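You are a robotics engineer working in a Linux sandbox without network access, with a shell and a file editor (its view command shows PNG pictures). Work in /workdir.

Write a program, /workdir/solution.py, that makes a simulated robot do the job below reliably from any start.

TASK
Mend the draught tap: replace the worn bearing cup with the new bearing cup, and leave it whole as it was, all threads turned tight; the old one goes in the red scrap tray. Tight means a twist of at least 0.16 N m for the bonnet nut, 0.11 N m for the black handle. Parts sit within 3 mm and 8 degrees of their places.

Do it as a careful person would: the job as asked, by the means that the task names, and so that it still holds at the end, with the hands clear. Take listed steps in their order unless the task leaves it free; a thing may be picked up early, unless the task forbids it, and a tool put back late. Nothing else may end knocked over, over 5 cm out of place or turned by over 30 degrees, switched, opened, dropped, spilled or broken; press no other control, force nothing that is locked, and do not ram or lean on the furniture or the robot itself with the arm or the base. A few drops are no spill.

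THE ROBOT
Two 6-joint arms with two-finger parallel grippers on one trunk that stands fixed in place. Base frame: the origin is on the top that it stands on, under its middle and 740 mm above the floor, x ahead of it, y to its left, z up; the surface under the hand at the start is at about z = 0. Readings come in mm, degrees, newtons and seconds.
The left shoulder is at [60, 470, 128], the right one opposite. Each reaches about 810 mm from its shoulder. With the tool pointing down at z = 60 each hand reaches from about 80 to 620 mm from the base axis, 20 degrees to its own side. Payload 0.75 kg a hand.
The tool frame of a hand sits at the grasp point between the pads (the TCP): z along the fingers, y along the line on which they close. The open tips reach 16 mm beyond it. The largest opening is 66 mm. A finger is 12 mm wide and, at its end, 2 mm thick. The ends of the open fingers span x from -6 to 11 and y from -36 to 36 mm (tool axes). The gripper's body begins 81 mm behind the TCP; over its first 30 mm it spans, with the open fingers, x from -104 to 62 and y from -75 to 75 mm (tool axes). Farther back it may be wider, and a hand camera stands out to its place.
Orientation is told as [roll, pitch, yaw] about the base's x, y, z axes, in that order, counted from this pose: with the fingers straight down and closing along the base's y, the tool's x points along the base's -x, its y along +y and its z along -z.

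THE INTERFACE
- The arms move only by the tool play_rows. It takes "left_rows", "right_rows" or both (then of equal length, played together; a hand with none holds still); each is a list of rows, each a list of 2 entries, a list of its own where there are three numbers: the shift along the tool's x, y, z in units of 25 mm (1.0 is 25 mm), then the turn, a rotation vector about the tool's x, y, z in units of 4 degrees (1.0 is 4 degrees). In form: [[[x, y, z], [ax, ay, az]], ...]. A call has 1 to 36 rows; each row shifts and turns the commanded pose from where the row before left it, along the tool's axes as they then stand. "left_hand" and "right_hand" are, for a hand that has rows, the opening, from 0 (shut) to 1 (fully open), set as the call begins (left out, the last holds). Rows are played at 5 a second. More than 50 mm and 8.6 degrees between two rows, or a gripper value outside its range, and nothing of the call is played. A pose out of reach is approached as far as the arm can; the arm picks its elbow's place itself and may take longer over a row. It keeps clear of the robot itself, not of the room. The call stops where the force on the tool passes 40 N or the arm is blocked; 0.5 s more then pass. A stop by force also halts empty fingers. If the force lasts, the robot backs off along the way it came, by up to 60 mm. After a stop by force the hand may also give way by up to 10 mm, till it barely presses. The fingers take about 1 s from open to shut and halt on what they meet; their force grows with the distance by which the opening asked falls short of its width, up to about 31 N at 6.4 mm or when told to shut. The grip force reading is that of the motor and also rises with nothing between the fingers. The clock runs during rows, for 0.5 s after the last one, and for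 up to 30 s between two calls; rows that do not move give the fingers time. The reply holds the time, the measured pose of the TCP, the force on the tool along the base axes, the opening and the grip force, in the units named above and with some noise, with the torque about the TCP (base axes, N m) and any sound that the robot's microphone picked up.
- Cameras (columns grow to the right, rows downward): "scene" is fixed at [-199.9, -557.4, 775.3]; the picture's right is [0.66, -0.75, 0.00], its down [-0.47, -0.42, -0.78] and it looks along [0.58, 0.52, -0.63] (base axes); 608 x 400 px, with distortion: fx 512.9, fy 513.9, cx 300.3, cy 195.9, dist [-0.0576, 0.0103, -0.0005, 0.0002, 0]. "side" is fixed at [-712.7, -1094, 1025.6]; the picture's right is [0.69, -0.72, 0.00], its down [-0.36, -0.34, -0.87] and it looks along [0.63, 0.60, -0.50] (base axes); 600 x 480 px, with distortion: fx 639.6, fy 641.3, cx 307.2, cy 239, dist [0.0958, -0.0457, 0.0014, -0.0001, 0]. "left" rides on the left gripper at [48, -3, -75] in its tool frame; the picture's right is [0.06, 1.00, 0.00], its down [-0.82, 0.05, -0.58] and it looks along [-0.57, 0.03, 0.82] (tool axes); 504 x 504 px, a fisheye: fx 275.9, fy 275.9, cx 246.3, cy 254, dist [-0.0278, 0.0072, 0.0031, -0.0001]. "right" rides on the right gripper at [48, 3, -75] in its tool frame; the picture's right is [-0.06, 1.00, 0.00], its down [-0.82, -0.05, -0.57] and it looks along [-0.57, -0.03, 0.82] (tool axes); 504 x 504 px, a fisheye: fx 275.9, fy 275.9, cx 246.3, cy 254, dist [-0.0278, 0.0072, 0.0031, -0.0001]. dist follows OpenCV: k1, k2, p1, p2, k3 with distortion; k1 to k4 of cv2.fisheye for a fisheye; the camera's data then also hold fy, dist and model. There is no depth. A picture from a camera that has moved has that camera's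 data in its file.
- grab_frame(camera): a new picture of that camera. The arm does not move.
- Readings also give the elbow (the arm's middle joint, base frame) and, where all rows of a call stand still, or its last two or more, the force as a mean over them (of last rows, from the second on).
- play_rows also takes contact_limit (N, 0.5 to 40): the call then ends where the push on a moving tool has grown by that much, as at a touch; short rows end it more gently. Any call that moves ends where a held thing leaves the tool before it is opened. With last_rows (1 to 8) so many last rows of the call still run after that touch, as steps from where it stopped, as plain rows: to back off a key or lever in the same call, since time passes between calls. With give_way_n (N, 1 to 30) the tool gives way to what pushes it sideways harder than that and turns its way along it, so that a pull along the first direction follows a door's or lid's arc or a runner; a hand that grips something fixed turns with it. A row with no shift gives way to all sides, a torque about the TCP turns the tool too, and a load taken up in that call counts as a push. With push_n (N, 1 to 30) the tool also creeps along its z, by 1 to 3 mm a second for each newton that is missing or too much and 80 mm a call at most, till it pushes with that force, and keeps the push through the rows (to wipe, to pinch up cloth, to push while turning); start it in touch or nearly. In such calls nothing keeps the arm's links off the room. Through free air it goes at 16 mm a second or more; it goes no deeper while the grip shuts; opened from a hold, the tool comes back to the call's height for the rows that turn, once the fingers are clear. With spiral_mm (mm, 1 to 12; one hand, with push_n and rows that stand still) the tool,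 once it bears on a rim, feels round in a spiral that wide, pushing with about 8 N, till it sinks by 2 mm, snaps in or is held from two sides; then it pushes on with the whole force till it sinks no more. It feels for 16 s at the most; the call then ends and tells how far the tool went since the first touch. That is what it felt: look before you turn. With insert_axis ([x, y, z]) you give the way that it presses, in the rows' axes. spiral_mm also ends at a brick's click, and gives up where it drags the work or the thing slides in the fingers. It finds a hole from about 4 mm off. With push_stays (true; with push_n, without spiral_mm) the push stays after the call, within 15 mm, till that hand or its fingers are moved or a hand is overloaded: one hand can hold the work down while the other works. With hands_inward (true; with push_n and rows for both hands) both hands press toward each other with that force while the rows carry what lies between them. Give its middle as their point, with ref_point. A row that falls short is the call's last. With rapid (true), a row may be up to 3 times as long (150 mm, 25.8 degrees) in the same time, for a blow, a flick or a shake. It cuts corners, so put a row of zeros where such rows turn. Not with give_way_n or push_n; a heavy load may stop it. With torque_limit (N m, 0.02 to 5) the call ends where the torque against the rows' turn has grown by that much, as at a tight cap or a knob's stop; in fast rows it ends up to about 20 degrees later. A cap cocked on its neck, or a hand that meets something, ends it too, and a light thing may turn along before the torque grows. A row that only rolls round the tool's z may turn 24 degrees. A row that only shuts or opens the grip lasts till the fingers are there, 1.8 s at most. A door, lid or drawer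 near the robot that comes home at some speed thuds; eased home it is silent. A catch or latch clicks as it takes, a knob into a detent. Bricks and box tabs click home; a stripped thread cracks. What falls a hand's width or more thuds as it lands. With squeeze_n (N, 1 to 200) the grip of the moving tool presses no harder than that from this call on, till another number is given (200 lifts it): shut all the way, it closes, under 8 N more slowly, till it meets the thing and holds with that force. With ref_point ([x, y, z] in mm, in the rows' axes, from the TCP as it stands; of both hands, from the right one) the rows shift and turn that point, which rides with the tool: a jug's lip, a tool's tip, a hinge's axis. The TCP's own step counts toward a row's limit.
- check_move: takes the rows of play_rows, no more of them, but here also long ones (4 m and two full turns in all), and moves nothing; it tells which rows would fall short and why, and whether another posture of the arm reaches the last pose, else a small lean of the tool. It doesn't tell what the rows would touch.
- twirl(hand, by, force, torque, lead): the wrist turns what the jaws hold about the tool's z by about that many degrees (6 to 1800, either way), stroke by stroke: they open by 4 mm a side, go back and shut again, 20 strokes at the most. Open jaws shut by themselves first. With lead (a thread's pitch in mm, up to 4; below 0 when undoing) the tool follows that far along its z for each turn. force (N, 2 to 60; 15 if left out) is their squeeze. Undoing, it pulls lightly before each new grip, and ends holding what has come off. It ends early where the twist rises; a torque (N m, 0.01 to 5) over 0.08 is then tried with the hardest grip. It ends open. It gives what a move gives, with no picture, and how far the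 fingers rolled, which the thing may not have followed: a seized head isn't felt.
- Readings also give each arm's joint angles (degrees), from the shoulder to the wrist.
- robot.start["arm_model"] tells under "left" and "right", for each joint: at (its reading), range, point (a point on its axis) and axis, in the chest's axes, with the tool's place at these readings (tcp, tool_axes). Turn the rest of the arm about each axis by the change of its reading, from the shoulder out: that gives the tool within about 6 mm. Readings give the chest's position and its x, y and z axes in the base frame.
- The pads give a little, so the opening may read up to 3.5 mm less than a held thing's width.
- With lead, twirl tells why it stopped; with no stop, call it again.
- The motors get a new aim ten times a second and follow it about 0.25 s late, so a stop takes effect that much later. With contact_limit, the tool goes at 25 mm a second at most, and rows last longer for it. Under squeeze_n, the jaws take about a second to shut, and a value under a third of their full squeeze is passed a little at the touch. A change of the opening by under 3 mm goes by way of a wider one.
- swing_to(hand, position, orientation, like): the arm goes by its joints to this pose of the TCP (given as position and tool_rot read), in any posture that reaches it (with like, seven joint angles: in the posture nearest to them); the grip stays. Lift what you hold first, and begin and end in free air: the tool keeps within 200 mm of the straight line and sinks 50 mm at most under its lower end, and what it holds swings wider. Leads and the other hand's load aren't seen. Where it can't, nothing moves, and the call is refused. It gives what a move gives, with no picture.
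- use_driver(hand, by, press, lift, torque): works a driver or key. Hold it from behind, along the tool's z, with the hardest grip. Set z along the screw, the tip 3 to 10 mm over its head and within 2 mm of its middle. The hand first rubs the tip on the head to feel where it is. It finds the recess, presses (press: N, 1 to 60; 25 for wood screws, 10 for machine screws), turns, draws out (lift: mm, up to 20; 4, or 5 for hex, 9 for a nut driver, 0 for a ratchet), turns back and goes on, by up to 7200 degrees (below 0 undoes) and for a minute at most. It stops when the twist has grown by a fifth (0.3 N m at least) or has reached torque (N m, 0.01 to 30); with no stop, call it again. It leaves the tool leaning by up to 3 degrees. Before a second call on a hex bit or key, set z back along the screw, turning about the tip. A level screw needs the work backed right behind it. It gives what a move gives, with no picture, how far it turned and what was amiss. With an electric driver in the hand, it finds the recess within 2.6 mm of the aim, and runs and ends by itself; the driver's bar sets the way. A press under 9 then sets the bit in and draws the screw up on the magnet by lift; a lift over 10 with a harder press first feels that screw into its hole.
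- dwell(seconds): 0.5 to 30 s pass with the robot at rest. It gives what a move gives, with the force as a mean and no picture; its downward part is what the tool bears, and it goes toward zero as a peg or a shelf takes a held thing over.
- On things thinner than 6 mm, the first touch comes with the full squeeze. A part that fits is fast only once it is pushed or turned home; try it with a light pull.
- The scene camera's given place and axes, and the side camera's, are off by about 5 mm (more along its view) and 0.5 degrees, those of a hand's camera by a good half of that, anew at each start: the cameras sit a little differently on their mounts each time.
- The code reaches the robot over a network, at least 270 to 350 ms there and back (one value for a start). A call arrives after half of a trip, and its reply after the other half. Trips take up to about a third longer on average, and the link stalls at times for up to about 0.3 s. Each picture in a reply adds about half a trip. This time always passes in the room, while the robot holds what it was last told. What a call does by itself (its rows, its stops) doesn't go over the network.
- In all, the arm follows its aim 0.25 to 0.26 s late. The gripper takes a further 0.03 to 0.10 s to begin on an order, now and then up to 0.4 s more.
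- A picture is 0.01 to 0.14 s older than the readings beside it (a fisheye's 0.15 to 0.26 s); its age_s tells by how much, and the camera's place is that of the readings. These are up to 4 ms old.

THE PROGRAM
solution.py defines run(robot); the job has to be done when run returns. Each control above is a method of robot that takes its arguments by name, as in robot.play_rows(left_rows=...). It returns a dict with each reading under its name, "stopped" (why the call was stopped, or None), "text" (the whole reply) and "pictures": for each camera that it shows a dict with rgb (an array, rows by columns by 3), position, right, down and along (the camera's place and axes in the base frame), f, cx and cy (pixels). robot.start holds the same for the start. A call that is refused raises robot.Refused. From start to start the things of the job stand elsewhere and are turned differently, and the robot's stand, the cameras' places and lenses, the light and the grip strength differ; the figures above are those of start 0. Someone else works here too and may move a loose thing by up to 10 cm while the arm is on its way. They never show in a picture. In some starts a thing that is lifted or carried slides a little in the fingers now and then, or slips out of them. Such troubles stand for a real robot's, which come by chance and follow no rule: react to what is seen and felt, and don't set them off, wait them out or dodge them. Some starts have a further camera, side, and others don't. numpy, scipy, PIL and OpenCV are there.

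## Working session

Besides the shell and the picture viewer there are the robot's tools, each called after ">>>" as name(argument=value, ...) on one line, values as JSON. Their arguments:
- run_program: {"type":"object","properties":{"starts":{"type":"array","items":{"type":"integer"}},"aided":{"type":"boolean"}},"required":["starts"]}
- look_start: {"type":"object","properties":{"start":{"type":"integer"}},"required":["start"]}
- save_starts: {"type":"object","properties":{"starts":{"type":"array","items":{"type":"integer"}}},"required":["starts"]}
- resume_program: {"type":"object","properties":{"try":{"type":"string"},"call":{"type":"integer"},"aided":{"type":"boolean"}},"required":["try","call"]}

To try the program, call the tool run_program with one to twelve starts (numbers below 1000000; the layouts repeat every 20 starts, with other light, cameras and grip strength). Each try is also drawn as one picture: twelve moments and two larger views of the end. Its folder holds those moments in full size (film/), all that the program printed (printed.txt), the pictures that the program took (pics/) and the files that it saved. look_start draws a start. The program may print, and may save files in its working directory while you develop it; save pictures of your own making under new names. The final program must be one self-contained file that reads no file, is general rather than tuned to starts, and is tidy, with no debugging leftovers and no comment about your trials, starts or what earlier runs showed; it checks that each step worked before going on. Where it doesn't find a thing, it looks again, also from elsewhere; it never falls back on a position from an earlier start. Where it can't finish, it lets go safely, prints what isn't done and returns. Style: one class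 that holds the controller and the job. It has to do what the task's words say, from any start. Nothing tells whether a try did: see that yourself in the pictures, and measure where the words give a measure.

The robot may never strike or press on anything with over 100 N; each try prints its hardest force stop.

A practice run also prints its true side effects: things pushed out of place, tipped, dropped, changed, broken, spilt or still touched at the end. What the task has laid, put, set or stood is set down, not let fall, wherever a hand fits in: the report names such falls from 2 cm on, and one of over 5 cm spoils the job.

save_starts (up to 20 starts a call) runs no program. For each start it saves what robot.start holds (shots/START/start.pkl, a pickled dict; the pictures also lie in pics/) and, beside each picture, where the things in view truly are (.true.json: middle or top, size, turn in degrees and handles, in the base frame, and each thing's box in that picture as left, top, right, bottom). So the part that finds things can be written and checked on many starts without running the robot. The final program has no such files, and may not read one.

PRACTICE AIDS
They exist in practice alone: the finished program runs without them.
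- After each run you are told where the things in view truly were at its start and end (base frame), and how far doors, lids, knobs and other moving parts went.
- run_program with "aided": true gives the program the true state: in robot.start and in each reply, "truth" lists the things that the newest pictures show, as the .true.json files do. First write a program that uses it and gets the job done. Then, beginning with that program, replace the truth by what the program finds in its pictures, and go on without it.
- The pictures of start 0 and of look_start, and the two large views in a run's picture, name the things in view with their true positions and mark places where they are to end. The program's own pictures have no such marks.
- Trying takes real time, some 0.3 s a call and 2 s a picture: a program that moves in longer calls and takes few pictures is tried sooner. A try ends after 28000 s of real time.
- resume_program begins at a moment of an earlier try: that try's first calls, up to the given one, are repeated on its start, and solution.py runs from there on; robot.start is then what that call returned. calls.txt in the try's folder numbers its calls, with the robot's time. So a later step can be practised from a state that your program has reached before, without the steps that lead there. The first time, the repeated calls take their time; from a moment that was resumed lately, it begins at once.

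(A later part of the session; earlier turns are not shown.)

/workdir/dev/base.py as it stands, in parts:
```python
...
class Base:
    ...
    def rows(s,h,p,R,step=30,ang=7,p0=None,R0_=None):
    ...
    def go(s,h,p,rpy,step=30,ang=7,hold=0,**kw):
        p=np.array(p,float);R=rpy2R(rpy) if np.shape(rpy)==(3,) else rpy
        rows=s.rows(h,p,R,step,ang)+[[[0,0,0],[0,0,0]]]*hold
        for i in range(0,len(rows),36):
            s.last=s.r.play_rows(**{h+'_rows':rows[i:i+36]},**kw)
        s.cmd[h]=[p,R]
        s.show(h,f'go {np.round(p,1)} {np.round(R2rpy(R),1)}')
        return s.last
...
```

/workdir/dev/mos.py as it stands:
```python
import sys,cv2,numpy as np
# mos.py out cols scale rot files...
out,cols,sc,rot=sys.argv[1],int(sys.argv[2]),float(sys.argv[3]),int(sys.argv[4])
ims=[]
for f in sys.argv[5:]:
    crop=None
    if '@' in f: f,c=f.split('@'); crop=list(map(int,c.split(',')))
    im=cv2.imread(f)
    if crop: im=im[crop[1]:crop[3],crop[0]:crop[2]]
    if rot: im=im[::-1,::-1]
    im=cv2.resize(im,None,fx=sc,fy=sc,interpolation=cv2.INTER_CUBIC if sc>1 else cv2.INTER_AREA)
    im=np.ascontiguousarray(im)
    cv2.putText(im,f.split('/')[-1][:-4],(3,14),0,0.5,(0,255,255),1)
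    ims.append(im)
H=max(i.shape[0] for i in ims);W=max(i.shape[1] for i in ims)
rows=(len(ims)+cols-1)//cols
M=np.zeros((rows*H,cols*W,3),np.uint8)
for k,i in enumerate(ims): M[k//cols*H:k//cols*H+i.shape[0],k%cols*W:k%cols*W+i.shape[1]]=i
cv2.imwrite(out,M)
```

View /workdir/dev/a.png

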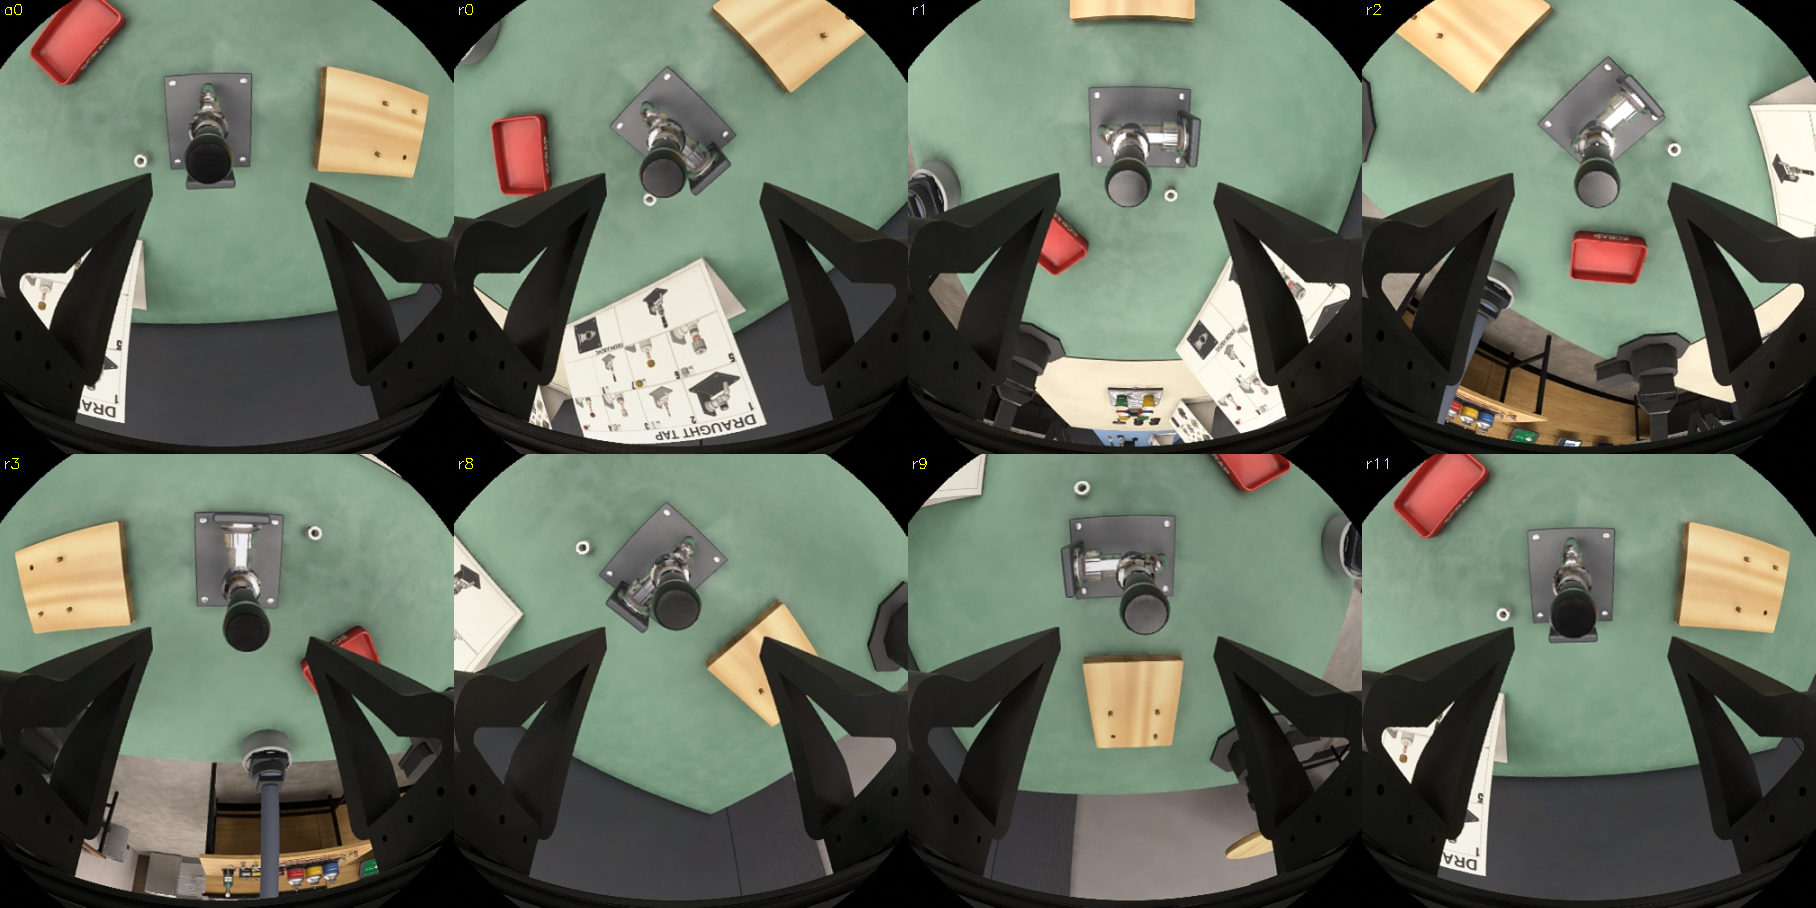

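```bash
cd /workdir; cat > dev/vis.py <<'E'
import numpy as np, cv2, pickle, json
from scipy.spatial.transform import Rotation as Rot
from scipy.optimize import least_squares
from scipy import ndimage as ndi
class Cam:
    def __init__(s,p):
        s.rgb=p['rgb']; s.t=np.array(p['position'],float)
        M=np.array([p['right'],p['down'],p['along']],float).T
        u,_,v=np.linalg.svd(M); s.R=u@v
        s.f=np.array([p['f'],p.get('fy',p['f'])]); s.c=np.array([p['cx'],p['cy']]); s.k=np.array(p['dist']); s.fish=p.get('model')=='fisheye'
    def moved(s,x):
        import copy; c=copy.copy(s); c.R=Rot.from_rotvec(x[:3]).as_matrix()@s.R; c.t=s.t+x[3:6]; return c
    def pc(s,Q):
        Q=np.asarray(Q,float)
        if s.fish:
            r=np.hypot(Q[...,0],Q[...,1])+1e-12; th=np.arctan2(r,Q[...,2]); t2=th*th
            d=th*(1+t2*(s.k[0]+t2*(s.k[1]+t2*(s.k[2]+t2*s.k[3]))))
            return Q[...,:2]*(d/r)[...,None]*s.f+s.c
        x=Q[...,0]/Q[...,2];y=Q[...,1]/Q[...,2];r2=x*x+y*y;k=s.k
        g=1+r2*(k[0]+r2*(k[1]+r2*k[4]))
        return np.stack([x*g+2*k[2]*x*y+k[3]*(r2+2*x*x),y*g+k[2]*(r2+2*y*y)+2*k[3]*x*y],-1)*s.f+s.c
    def proj(s,P): return s.pc((np.asarray(P,float)-s.t)@s.R)
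    def rayc(s,uv):
        m=(np.asarray(uv,float)-s.c)/s.f
        if s.fish:
            d=np.hypot(m[...,0],m[...,1])+1e-12; th=d.copy()
            for _ in range(8):
                t2=th*th; th=d/(1+t2*(s.k[0]+t2*(s.k[1]+t2*(s.k[2]+t2*s.k[3]))))
            return np.concatenate([m*(np.sin(th)/d)[...,None],np.cos(th)[...,None]],-1)
        q=np.concatenate([m,np.ones(m.shape[:-1]+(1,))],-1)
        for _ in range(8): q[...,:2]-=(s.pc(q)-uv)/s.f
        return q/np.linalg.norm(q,axis=-1,keepdims=True)
    def ray(s,uv): return s.rayc(uv)@s.R.T
    def plane(s,uv,z):
        d=s.ray(uv); return s.t+d*((z-s.t[2])/d[...,2])[...,None]
    def ortho(s,x0,x1,y0,y1,z,res):
        X,Y=np.meshgrid(np.arange(x0,x1,res),np.arange(y1,y0,-res))
        uv=s.proj(np.stack([X,Y,np.full_like(X,z,dtype=float)],-1)).astype(np.float32)
        return cv2.remap(s.rgb,uv[...,0],uv[...,1],cv2.INTER_CUBIC)
def load(f,cam=None):
    r=pickle.load(open(f,'rb')); p=r['pictures']; return Cam(p[cam or list(p)[0]])
def save(f,rgb): cv2.imwrite(f,np.ascontiguousarray(rgb[:,:,::-1]))
E
cat > dev/o1.py <<'E'
from vis import *
ims=[]
for n in ['a0','r1','r3','r9']:
    c=load(f'../runs/003_start0/{n}.pkl')
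    o=c.ortho(240,480,-50,440,8,0.5)
    for x in range(240,480,20): o[::6,int((x-240)*2)]=255
    for y in range(-40,440,20): o[int((440-y)*2)-1,::6]=255
    ims.append(o)
save('a.png',np.hstack(ims))
E
cd dev; python3 o1.py
```

```text
(no output)
```

View /workdir/dev/a.png

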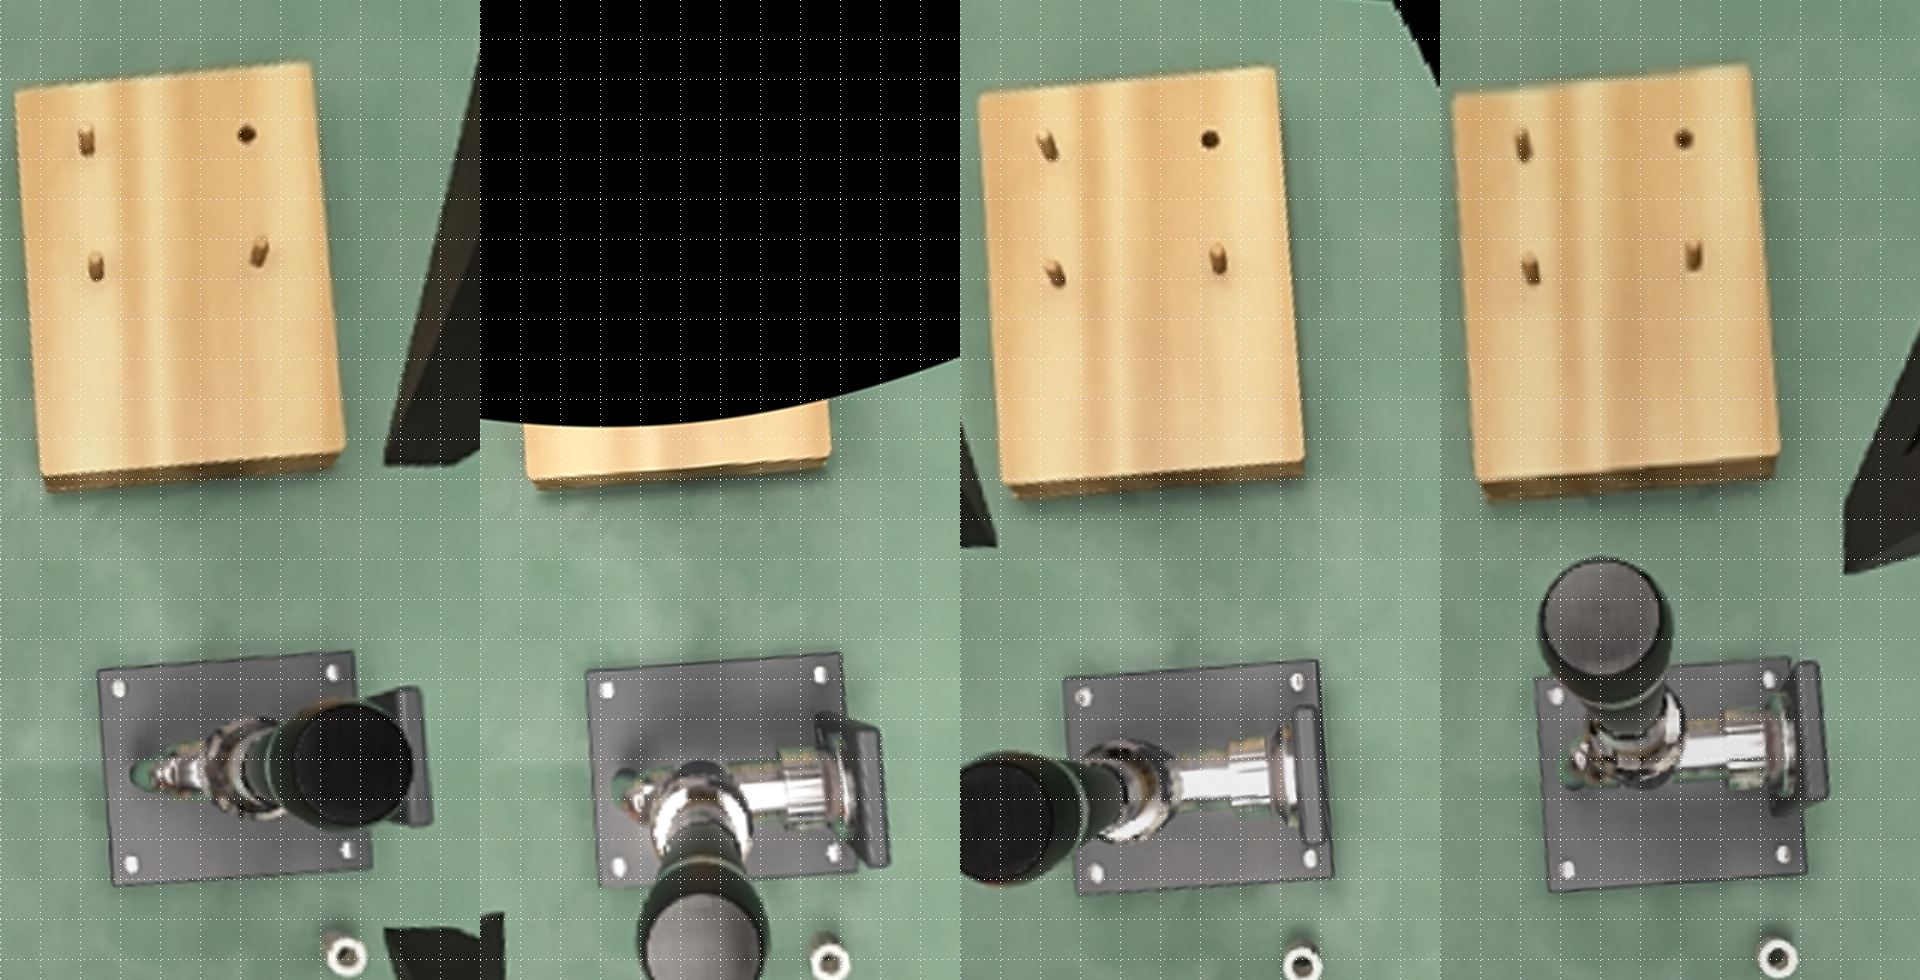

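```bash
cd /workdir/dev; cat >> vis.py <<'E'
def samp(img,uv):
    uv=np.asarray(uv)
    if img.ndim==2: return ndi.map_coordinates(img,[uv[...,1],uv[...,0]],order=1,mode='nearest')
    return np.stack([samp(img[...,i],uv) for i in range(img.shape[2])],-1)
def edge(img,uv,n,w,sign=0,step=0.25):
    s=np.arange(-w-1,w+1.01,step)
    pr=samp(img,uv[:,None]+n[:,None]*s[None,:,None])
    g=ndi.gaussian_filter1d(pr,0.6/step,axis=1,order=1,mode='nearest')/step
    g=np.linalg.norm(g,axis=-1) if g.ndim==3 else (np.abs(g) if sign==0 else g*sign)
    k0=int(1/step); k=np.argmax(g[:,k0:-k0],1)+k0; i=np.arange(len(k))
    a,b,c=g[i,k-1],g[i,k],g[i,k+1]
    ok=(b>=a)&(b>=c)
    off=s[k]+step*np.clip(0.5*(a-c)/(a-2*b+c-1e-9),-1,1)
    return off,b*ok
def blob(gray,uv,r,sign=1):
    uv=np.array(uv,float)
    for _ in range(6):
        d=np.mgrid[-r:r+.01:.25,-r:r+.01:.25].reshape(2,-1).T; d=d[np.hypot(*d.T)<=r]
        v=samp(gray,uv+d)*sign; rr=np.hypot(*d.T); bg=np.median(v[rr>0.8*r]); top=np.percentile(v,95)
        w=np.clip((v-bg)/(top-bg+1e-6)-0.15,0,0.4)
        if w.sum()==0: return uv,0
        uv=uv+(d*w[:,None]).sum(0)/w.sum()
    return uv,top-bg
E
cat > ba1.py <<'E'
from vis import *
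names=['a0']+[f'r{i}' for i in range(12)]
cams=[load(f'../runs/003_start0/{n}.pkl') for n in names]
# geometry: sx0,sx1,sy,sz, px0,px1,py,pz, bz, holex,holey
g0=np.array([-44,64,44,9, -55,75,55,8, 20, 40,315.])
O=np.array([345,70,0.])
def screws(g): return O+np.array([[g[0],-g[2],g[3]],[g[0],g[2],g[3]],[g[1],g[2],g[3]],[g[1],-g[2],g[3]]])
def rect(x0,x1,y0,y1,z,n):
    t=np.linspace(.08,.92,n);P=[];N=[]
    for a,b,nn in [((x0,y0),(x1,y0),(0,-1)),((x1,y0),(x1,y1),(1,0)),((x1,y1),(x0,y1),(0,1)),((x0,y1),(x0,y0),(-1,0))]:
        for u in t: P.append([a[0]+(b[0]-a[0])*u,a[1]+(b[1]-a[1])*u,z]);N.append([*nn,0])
    return O+np.array(P),np.array(N,float)
def board(g): return rect(-75,75,150,350,g[8],12)
def plate(g): return rect(g[4],g[5],-g[6],g[6],g[7],10)
def sil(cam,P,N):
    Q=P.copy(); front=((cam.t-P)*N).sum(1)>0; Q[front,2]=0; return Q
a=np.linspace(0,2*np.pi,24,endpoint=False); circ=np.stack([np.cos(a),np.sin(a),0*a],1)
X=[]
for c in cams:
    # initial: yaw +4.3 about plate
    x=np.zeros(6); R=Rot.from_euler('z',-4.3,degrees=True); p0=np.array([356,57.,0]); 
    x[:3]=R.as_rotvec(); x[3:]=R.apply(c.t-p0)+np.array([355,70,0])-c.t; X.append(x)
X=np.array(X); g=g0.copy()
for it,w in enumerate([8,6,4,3,2,2]):
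    obs=[]
    for c,x in zip(cams,X):
        m=c.moved(x); img=c.rgb.astype(float); gray=img.mean(2); o={}
        S=m.proj(screws(g)); o['s']=[]
        for i,uv in enumerate(S):
            if it<2:
                sm=ndi.gaussian_filter(img.min(2),1.2)-ndi.gaussian_filter(img.min(2),4); u0,v0=np.round(uv).astype(int); win=sm[v0-7:v0+8,u0-7:u0+8]; k=np.unravel_index(win.argmax(),win.shape); uv=np.array([u0-7+k[1],v0-7+k[0]])
            q,con=blob(gray,uv,5.5)
            if con>60: o['s'].append((i,q))
        gr=img[...,1]-0.5*(img[...,0]+img[...,2]); rg=img[...,0]-img[...,1]
        for key,fn,ch,sg in(('b',board,rg,-1),('p',plate,gray,1)):
            P,N=fn(g); Q=sil(m,P,N); uv=m.proj(Q)
            T=np.cross(N,[0,0,1]); t=m.proj(Q+T)-uv; n=np.stack([t[:,1],-t[:,0]],1); n/=np.linalg.norm(n,axis=1,keepdims=True); n*=np.sign(((m.proj(Q+N)-uv)*n).sum(1))[:,None]
            if key=='b':
                Q=P; uv=m.proj(Q); off,st=edge(img,uv,n,w)
            else: off,st=edge(ch,uv,n,w,sg)
            out=samp(gr,uv+n*(off+3)[:,None]); front=((m.t-P)*N).sum(1)>0
            ok=(st>8)&((out>10)|(front&(key=='b')))&(np.hypot(*(uv-c.c).T)<275)&(uv.min(1)>5)&(uv.max(1)<498)
            o[key]=(ok,uv+n*off[:,None],n)
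        q,con=blob(gray,m.proj([401,-24,17]),3,-1) if it>1 else (0,0)
        o['c']=q if con>60 else None
        obs.append(o)
    def res(v,detail=False):
        gg=v[:11]; out=[]; D={}
        for c,x,o in zip(cams,v[11:].reshape(-1,6),obs):
            m=c.moved(x); S=m.proj(screws(gg))
            for i,q in o['s']: out.append((S[i]-q)*2); D.setdefault('s',[]).append(S[i]-q)
            P,N=board(gg); ok,q,n=o['b']; r=((m.proj(P)-q)*n).sum(1)[ok]; out.append(r); D.setdefault('b',[]).append(r)
            P,N=plate(gg); ok,q,n=o['p']; r=((m.proj(sil(m,P,N))-q)*n).sum(1)[ok]; out.append(r);D.setdefault('p',[]).append(r)
            out.append(x/[1,1,1,100,100,100])
        out.append((gg-g0)*(0.02 if it>1 else 1))
        return D if detail else np.concatenate(out)
    v=least_squares(res,np.r_[g,X.ravel()],loss='soft_l1',f_scale=.3,x_scale='jac',max_nfev=25).x
    g=v[:11];X=v[11:].reshape(-1,6)
    D=res(v,True); print(np.round(g,2),{k:(len(np.concatenate(d)),np.round(np.median(np.abs(np.concatenate(d))),3)) for k,d in D.items()})
for c,x,o in zip(cams,X,obs):
    print(np.round(np.degrees(x[:3]),2),np.round(x[3:],1),len(o['s']), None if o['c'] is None else np.round(c.moved(x).plane(o['c'],17),1))
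pickle.dump(X,open('X1.pkl','wb'))
ims=[]
for k in [0,2,4,10]:
    m=cams[k].moved(X[k]); im=cv2.resize(m.rgb,None,fx=3,fy=3,interpolation=cv2.INTER_CUBIC)
    pts=[screws(g),board(g)[0],sil(m,*plate(g)),O+[0,0,212]+circ*11,O+[0,0,205]+circ*13,O+[0,0,124]+circ*17]
    for uv in m.proj(np.vstack(pts)): cv2.circle(im,tuple(np.round((uv*3+1)*4).astype(int)),4,(255,0,0),-1,cv2.LINE_AA,2)
    ims.append(im[100:800,400:1100])
save('a.png',np.vstack([np.hstack(ims[:2]),np.hstack(ims[2:])]))
E
time python3 ba1.py
```

```text
[-44.04  62.78  44.05   8.44 -55.16  75.14  55.3    7.99  20.49  40.
 315.  ] {'s': (92, np.float64(0.084)), 'b': (407, np.float64(0.102)), 'p': (384, np.float64(0.112))}
[-44.05  62.8   44.06   8.32 -55.17  75.14  55.3    8.02  20.49  40.
 315.  ] {'s': (92, np.float64(0.088)), 'b': (415, np.float64(0.088)), 'p': (392, np.float64(0.116))}
[-44.17  62.99  44.19   7.33 -55.31  75.33  55.44   7.15  20.53  40.
 315.  ] {'s': (92, np.float64(0.079)), 'b': (417, np.float64(0.083)), 'p': (392, np.float64(0.116))}
[-44.18  63.01  44.2    7.28 -55.32  75.35  55.45   7.15  20.56  40.
 315.  ] {'s': (92, np.float64(0.079)), 'b': (416, np.float64(0.08)), 'p': (394, np.float64(0.118))}
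[-44.18  63.15  44.25   7.01 -55.29  75.24  55.46   7.24  20.61  40.
 315.  ] {'s': (92, np.float64(0.073)), 'b': (416, np.float64(0.083)), 'p': (378, np.float64(0.107))}
[-44.18  63.17  44.26   6.97 -55.29  75.24  55.46   7.24  20.61  40.
 315.  ] {'s': (92, np.float64(0.073)), 'b': (416, np.float64(0.083)), 'p': (379, np.float64(0.102))}
[ 2.42  1.13 -4.16] [5.5 4.2 1.1] 4 [399.  -22.4  17. ]
[ 2.39  0.93 -4.15] [5.1 3.4 1.4] 3 None
[ 2.13  1.09 -4.12] [5.2 4.1 1.9] 4 None
[ 2.    1.31 -4.07] [6.  4.4 0.7] 3 None
[ 2.02  1.48 -4.16] [ 6.1  4.3 -0.9] 4 None
[ 2.11  1.16 -4.11] [5.3 3.6 0.7] 3 None
[ 2.23  1.23 -4.11] [6.2 3.5 1.9] 4 None
[ 2.3   0.83 -4.16] [4.2 4.  1.6] 3 None
[ 2.37  1.15 -4.14] [5.7 4.6 1.4] 4 None
[ 2.35  1.5  -4.13] [ 6.9  4.5 -0.5] 3 None
[ 2.16  1.8  -4.07] [ 7.8  5.1 -1.3] 4 None
[ 2.34  1.52 -4.12] [ 6.9  5.  -0.2] 3 [399.3 -22.7  17. ]
[ 2.37  1.27 -4.12] [6.5 4.3 0.7] 4 [399.3 -22.4  17. ]
real	0m48.287s
user	0m51.397s
sys	0m0.342s
```

View /workdir/dev/a.png

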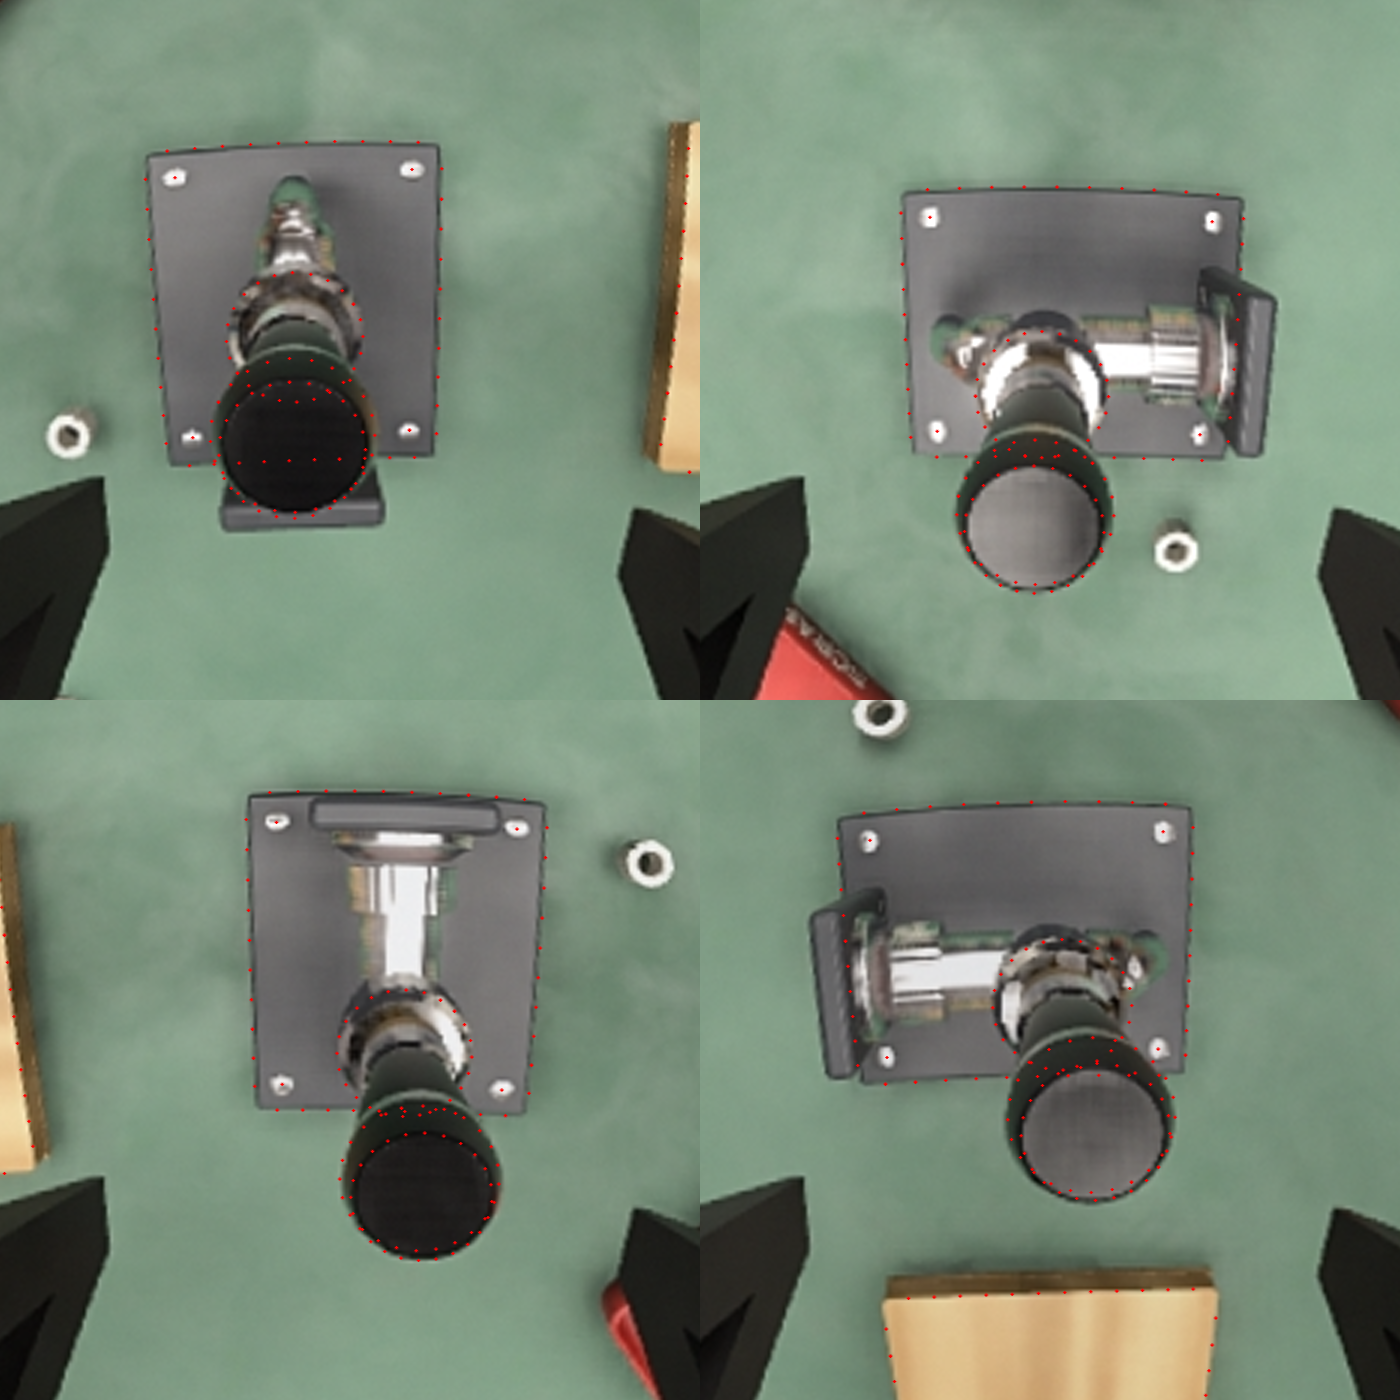

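```bash
cd /workdir; cat > dev/t3.py <<'E'
def run(robot):
    b=Base(robot); b.show=lambda *a:None
    t0=time.time()
    T={t['name']:t for t in robot.start['truth']}
    tap=np.array(T['black handle']['centre'][:2]+[0.])
    d={h:np.hypot(*(tap[:2]-[60,y])) for h,y in(('left',470),('right',-470))}
    h=min(d,key=d.get); o='left' if h=='right' else 'right'; sg=1 if h=='left' else -1
    b.go(o,[260,-sg*330,280],[0,0,0])
    k=0
    def shot(dp,rpy):
        nonlocal k
        p=tap+[dp[0],dp[1]*sg,dp[2]]
        r=b.go(h,p,[rpy[0]*sg,rpy[1],rpy[2]*sg],hold=2)
        q=robot.grab_frame(camera=h); pickle.dump(dict(r,pictures=q['pictures'],hand=h,tap=tap),open(f'c{k:02d}.pkl','wb')); k+=1
    shot([-30,60,260],[0,0,0]); shot([-20,40,250],[0,0,-60]); shot([-20,40,250],[0,0,-120]); shot([-20,40,250],[0,0,-60]);shot([-20,40,250],[0,0,40])
    shot([0,0,250],[-15,0,0]); shot([0,60,250],[0,-15,0]); shot([0,60,250],[0,15,0]); shot([-60,120,250],[-15,0,-60])
    shot([-100,100,250],[0,0,-45]); shot([-100,100,170],[0,0,-45]); shot([-100,100,100],[0,0,-45]);shot([-110,110,50],[0,0,-45])
    shot([-110,0,150],[0,0,0]); shot([-120,0,60],[0,0,0]); shot([-120,0,150],[0,0,0]); shot([-100,120,150],[0,0,-45]); shot([0,120,150],[0,0,-90]); shot([0,120,70],[0,0,-90])
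    shot([0,120,150],[0,0,-90]); shot([0,120,250],[0,0,-90]); shot([-30,60,260],[0,0,0])
    Z=[[0,0,0],[0,0,0]]
    rng=np.random.default_rng(0)
    P0=tap+[-100,100*sg,160]
    b.go(h,P0,[0,0,0])
    def path(pts):
        p,R=b.cmd[h]; rows=[]
        for q in pts: rows.append([(R.T@(q-p)/25).tolist(),[0,0,0]]); p=q
        b.cmd[h][0]=p; b.last=robot.play_rows(**{h+'_rows':rows}); return np.array(b.last[h+'_position'])-p,np.array(b.last[h+'_tool_rot'])
    rad=P0-[60,sg*470,0]; rad[2]=0; rad/=np.linalg.norm(rad); tan=np.cross([0,0,1],rad); B=np.array([rad,tan,[0,0,1]])
    for mode in ['approach','approachfast','dither1','dither2','spiral']:
        E=[]
        for i in range(5):
            P=P0+rng.uniform(-3,3,3)
            if mode=='approach': v=np.array([-8,8,16.])@B; pts=[P+v*u for u in(.7,1.2,1,.8,.6,.4,.2,0,0)]
            if mode=='approachfast': v=np.array([-8,8,16.])@B; pts=[P+v*u for u in(.7,1.2,1,.5,0,0)]
            if mode=='dither1': v=np.array([4,4,8.])@B; pts=[P+v*(-1)**j*(1-j/10) for j in range(11)]
            if mode=='dither2': v=np.array([3,4,8.])@B; pts=[P+v*(-1)**(j//2)*(1-j//2/7) for j in range(15)]
            if mode=='spiral': pts=[P+np.array([6*np.cos(j*np.pi/2),5*np.sin(j*np.pi/2),8*np.sin(j*np.pi/2)])@B*(1-j/14) for j in range(15)]
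            e,r=path(pts); E.append(np.r_[B@e,r])
        print(mode,np.round(np.mean(E,0),2),np.round(np.std(E,0),2))
    print('real',time.time()-t0)
E
cat dev/base.py dev/t3.py > solution.py
```

```text
(no output)
```

>>> run_program(starts=[0,5], aided=true)

```text
start 0: the program ran to its end; ended at 145 s after 71 calls; force stops 1, the hardest at 48 N; side effects: none; picture: runs/004_start0/film.png
truly, at the start (base frame, mm): new bearing cup middle [401.0, -24.0, 9.0], turned 54.0 degrees; brass collar middle [345.0, 70.0, 130.0], turned -90.0 degrees; bonnet nut middle [345.0, 70.0, 109.0], turned -90.0 degrees; black handle middle [345.0, 70.0, 174.0], turned -90.0 degrees; tap scrap top [208.0, -101.0, 4.0], turned 129.0 degrees; red scrap tray middle [208.0, -101.0, 14.0], turned 129.0 degrees; peg board middle [345.0, 320.0, 16.0], turned -90.0 degrees; leaflet middle [595.0, -271.0, 133.0], turned -100.0 degrees
truly, at the end (base frame, mm): new bearing cup middle [401.0, -24.0, 9.0], turned 54.0 degrees; brass collar middle [345.0, 70.0, 130.0], turned -90.0 degrees; bonnet nut middle [345.0, 70.0, 109.0], turned -90.0 degrees; black handle middle [345.0, 70.0, 174.0], turned -88.0 degrees; tap scrap top [208.0, -101.0, 4.0], turned 129.0 degrees; peg board middle [345.0, 320.0, 16.0], turned -90.0 degrees; red scrap tray middle [208.0, -101.0, 14.0], turned 129.0 degrees; leaflet middle [595.0, -271.0, 133.0], turned -100.0 degrees
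approach [ 6.38  7.46 47.78 -5.38 -4.82  1.24] [0.59 0.38 0.36 0.07 0.04 0.05]
approachfast [ 6.16  7.68 47.96 -5.38 -4.84  1.22] [0.55 0.47 0.54 0.1  0.05 0.04]
dither1 [ 5.72  6.46 43.21 -4.8  -4.48  1.16] [0.25 0.26 1.7  0.23 0.16 0.05]
dither2 [ 6.2   5.82 43.53 -4.72 -4.48  1.14] [0.32 0.36 1.82 0.22 0.15 0.08]
spiral [ 6.98  5.78 43.05 -4.74 -4.48  1.08] [0.57 0.17 0.21 0.05 0.04 0.04]
real 180.78443145751953

start 5: the program ran to its end; ended at 148 s after 71 calls; force stops 0; side effects: none; picture: runs/004_start5/film.png
truly, at the start (base frame, mm): new bearing cup middle [141.0, -136.0, 9.0], turned 158.0 degrees; brass collar middle [245.0, -30.0, 130.0], turned -90.0 degrees; bonnet nut middle [245.0, -30.0, 109.0], turned -90.0 degrees; black handle middle [245.0, -30.0, 174.0], turned -90.0 degrees; tap scrap top [275.0, -191.0, 4.0], turned 84.0 degrees; red scrap tray middle [275.0, -191.0, 14.0], turned 84.0 degrees; peg board middle [245.0, 220.0, 16.0], turned -90.0 degrees; leaflet middle [560.0, -202.0, 133.0], turned -88.0 degrees
truly, at the end (base frame, mm): new bearing cup middle [141.0, -136.0, 9.0], turned 158.0 degrees; brass collar middle [246.0, -29.0, 130.0], turned -89.0 degrees; bonnet nut middle [245.0, -30.0, 109.0], turned -90.0 degrees; black handle middle [247.0, -28.0, 174.0], turned -89.0 degrees; tap scrap top [275.0, -191.0, 4.0], turned 84.0 degrees; red scrap tray middle [275.0, -191.0, 14.0], turned 84.0 degrees; peg board middle [245.0, 220.0, 16.0], turned -90.0 degrees; leaflet middle [560.0, -202.0, 133.0], turned -88.0 degrees
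approach [ 0.76  1.93  3.96  0.36 -0.64  0.  ] [0.59 0.8  0.53 0.05 0.05 0.  ]
approachfast [ 0.42  1.91  3.26  0.22 -0.64 -0.06] [0.47 0.75 0.58 0.07 0.05 0.05]
dither1 [-0.79  0.79 -0.61 -0.42 -0.5   0.  ] [0.38 0.41 1.03 0.12 0.   0.  ]
dither2 [-0.73  0.29 -1.73 -0.54 -0.48 -0.02] [0.36 0.43 1.76 0.21 0.04 0.04]
spiral [-0.97  0.31 -1.27 -0.5  -0.52  0.  ] [0.37 0.2  0.33 0.14 0.04 0.  ]
real 187.363911151886
```

```bash
cd /workdir; ls runs
```

```text
002_start0
003_start0
004_start0
004_start5
```

```bash
cd /workdir; python3 -c "
import pickle
for s in (0,5):
  for k in range(22):
    r=pickle.load(open(f'runs/004_start{s}/c{k:02d}.pkl','rb')); h=r['hand']
    t={x['name']:x for x in r['truth']}
    if r['stopped'] or k in(9,10,11,12,13,14,15,16,17,18,19): print(s,k,r[h+'_position'],r[h+'_tool_rot'],r[h+'_force'],r['stopped'],t.get('black handle',{}).get('centre'),t.get('black handle',{}).get('tilt'))
    if r['stopped']: print(r['text'][:300])
"; python3 dev/mos.py dev/a.png 6 0.6 0 $(for i in 009 010 011 012 013 014; do ls runs/004_start5/pics/*right.png | sed -n "$((10#$i+2))p"; done) runs/004_start0/film/0[3-8]*.png
```

```text
0 9 [247.8, 168.7, 248.0] [0.2, 0.3, -45.1] [4.1, -4.0, 2.5] None [345.0, 70.0, 174.0] 0
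0 10 [246.5, 170.4, 173.7] [0.0, -0.7, -44.9] [1.0, 0.1, 2.2] None [345.0, 70.0, 174.0] 0
0 11 [246.3, 170.0, 104.2] [0.0, -0.7, -45.0] [-0.2, -0.5, 1.6] None [345.0, 70.0, 174.0] 0
0 12 [239.0, 179.8, 54.5] [0.0, -0.7, -44.9] [1.3, -0.3, 1.4] None [345.0, 70.0, 174.0] 0
0 13 [237.2, 73.4, 149.2] [0.2, -0.1, -0.2] [-3.1, 5.9, -1.8] None [347.0, 68.0, 174.0] 2
0 14 [242.3, 59.8, 111.6] [-4.7, -4.8, 1.4] [-1.7, 2.7, 1.1] stopped in row 6 (left hand): the force on the tool passed its limit at 48 N (the readings are from after the stop); the commanded pose is now the measured one [348.0, 68.0, 174.0] 2
t: 46.1
left_position: [242.3, 59.8, 111.6]
left_tool_rot: [-4.7, -4.8, 1.4]
left_force: [-1.7, 2.7, 1.1]
left_mean force: [-5.61, 6.64, 38.7]
left_torque: [-0.08, -0.25, 0.12]
left_opening: 65.9
left_finger_force: 0.0
left_joint angles: [67.3, 16.3, 0.0, 91.0, -2.9, 66.6, 69.4]
left_elbow: [115.4, 
0 15 [237.9, 68.2, 192.7] [-3.7, -4.2, 1.7] [0.3, 0.7, -3.1] None [345.0, 70.0, 174.0] 0
0 16 [252.4, 183.4, 190.0] [-0.2, -6.7, -43.9] [1.3, -4.7, 1.0] None [345.0, 70.0, 174.0] 0
0 17 [348.3, 189.2, 198.9] [4.5, -5.1, -88.8] [-3.6, 3.1, -1.3] None [345.0, 70.0, 174.0] 0
0 18 [358.7, 179.6, 126.3] [5.0, -5.6, -89.4] [-0.8, -0.6, 2.6] None [345.0, 70.0, 174.0] 0
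0 19 [350.8, 186.9, 192.5] [3.6, -4.3, -89.3] [-0.5, -0.9, -2.6] None [345.0, 70.0, 174.0] 0
5 9 [144.6, -133.2, 249.4] [-0.4, -0.1, 44.9] [-0.8, -2.9, -2.2] None [245.0, -30.0, 174.0] 0
5 10 [145.0, -130.2, 174.3] [0.0, -0.8, 45.1] [0.1, 1.4, 1.9] None [245.0, -30.0, 174.0] 0
5 11 [145.4, -128.0, 104.6] [0.0, -0.8, 45.2] [-0.5, 0.2, 2.2] None [245.0, -30.0, 174.0] 0
5 12 [140.6, -137.7, 54.1] [0.0, -0.9, 44.8] [0.2, 0.3, 1.5] None [245.0, -30.0, 174.0] 0
5 13 [137.3, -32.5, 149.6] [-0.5, -0.3, 0.0] [-1.1, -6.1, -1.4] None [245.0, -30.0, 174.0] 0
5 14 [128.8, -28.0, 62.5] [0.2, -0.7, 0.0] [-0.3, 0.1, 1.5] None [248.0, -30.0, 174.0] 2
5 15 [127.1, -32.1, 137.9] [-1.8, -0.4, -0.1] [0.1, -0.9, -2.1] None [248.0, -30.0, 174.0] 2
5 16 [144.3, -148.0, 148.8] [-0.8, 0.0, 44.7] [1.1, 5.0, 0.4] None [248.0, -30.0, 174.0] 2
5 17 [243.0, -152.7, 150.5] [-0.4, 0.1, 89.9] [-2.4, -3.9, -1.4] None [248.0, -30.0, 174.0] 2
5 18 [251.8, -140.6, 100.2] [-2.6, -4.2, 90.8] [-8.5, -21.5, 27.7] None [248.0, -27.0, 174.0] 3
5 19 [245.8, -153.5, 145.8] [0.3, 1.2, 89.9] [0.4, -0.3, -2.0] None [247.0, -28.0, 174.0] 2
```

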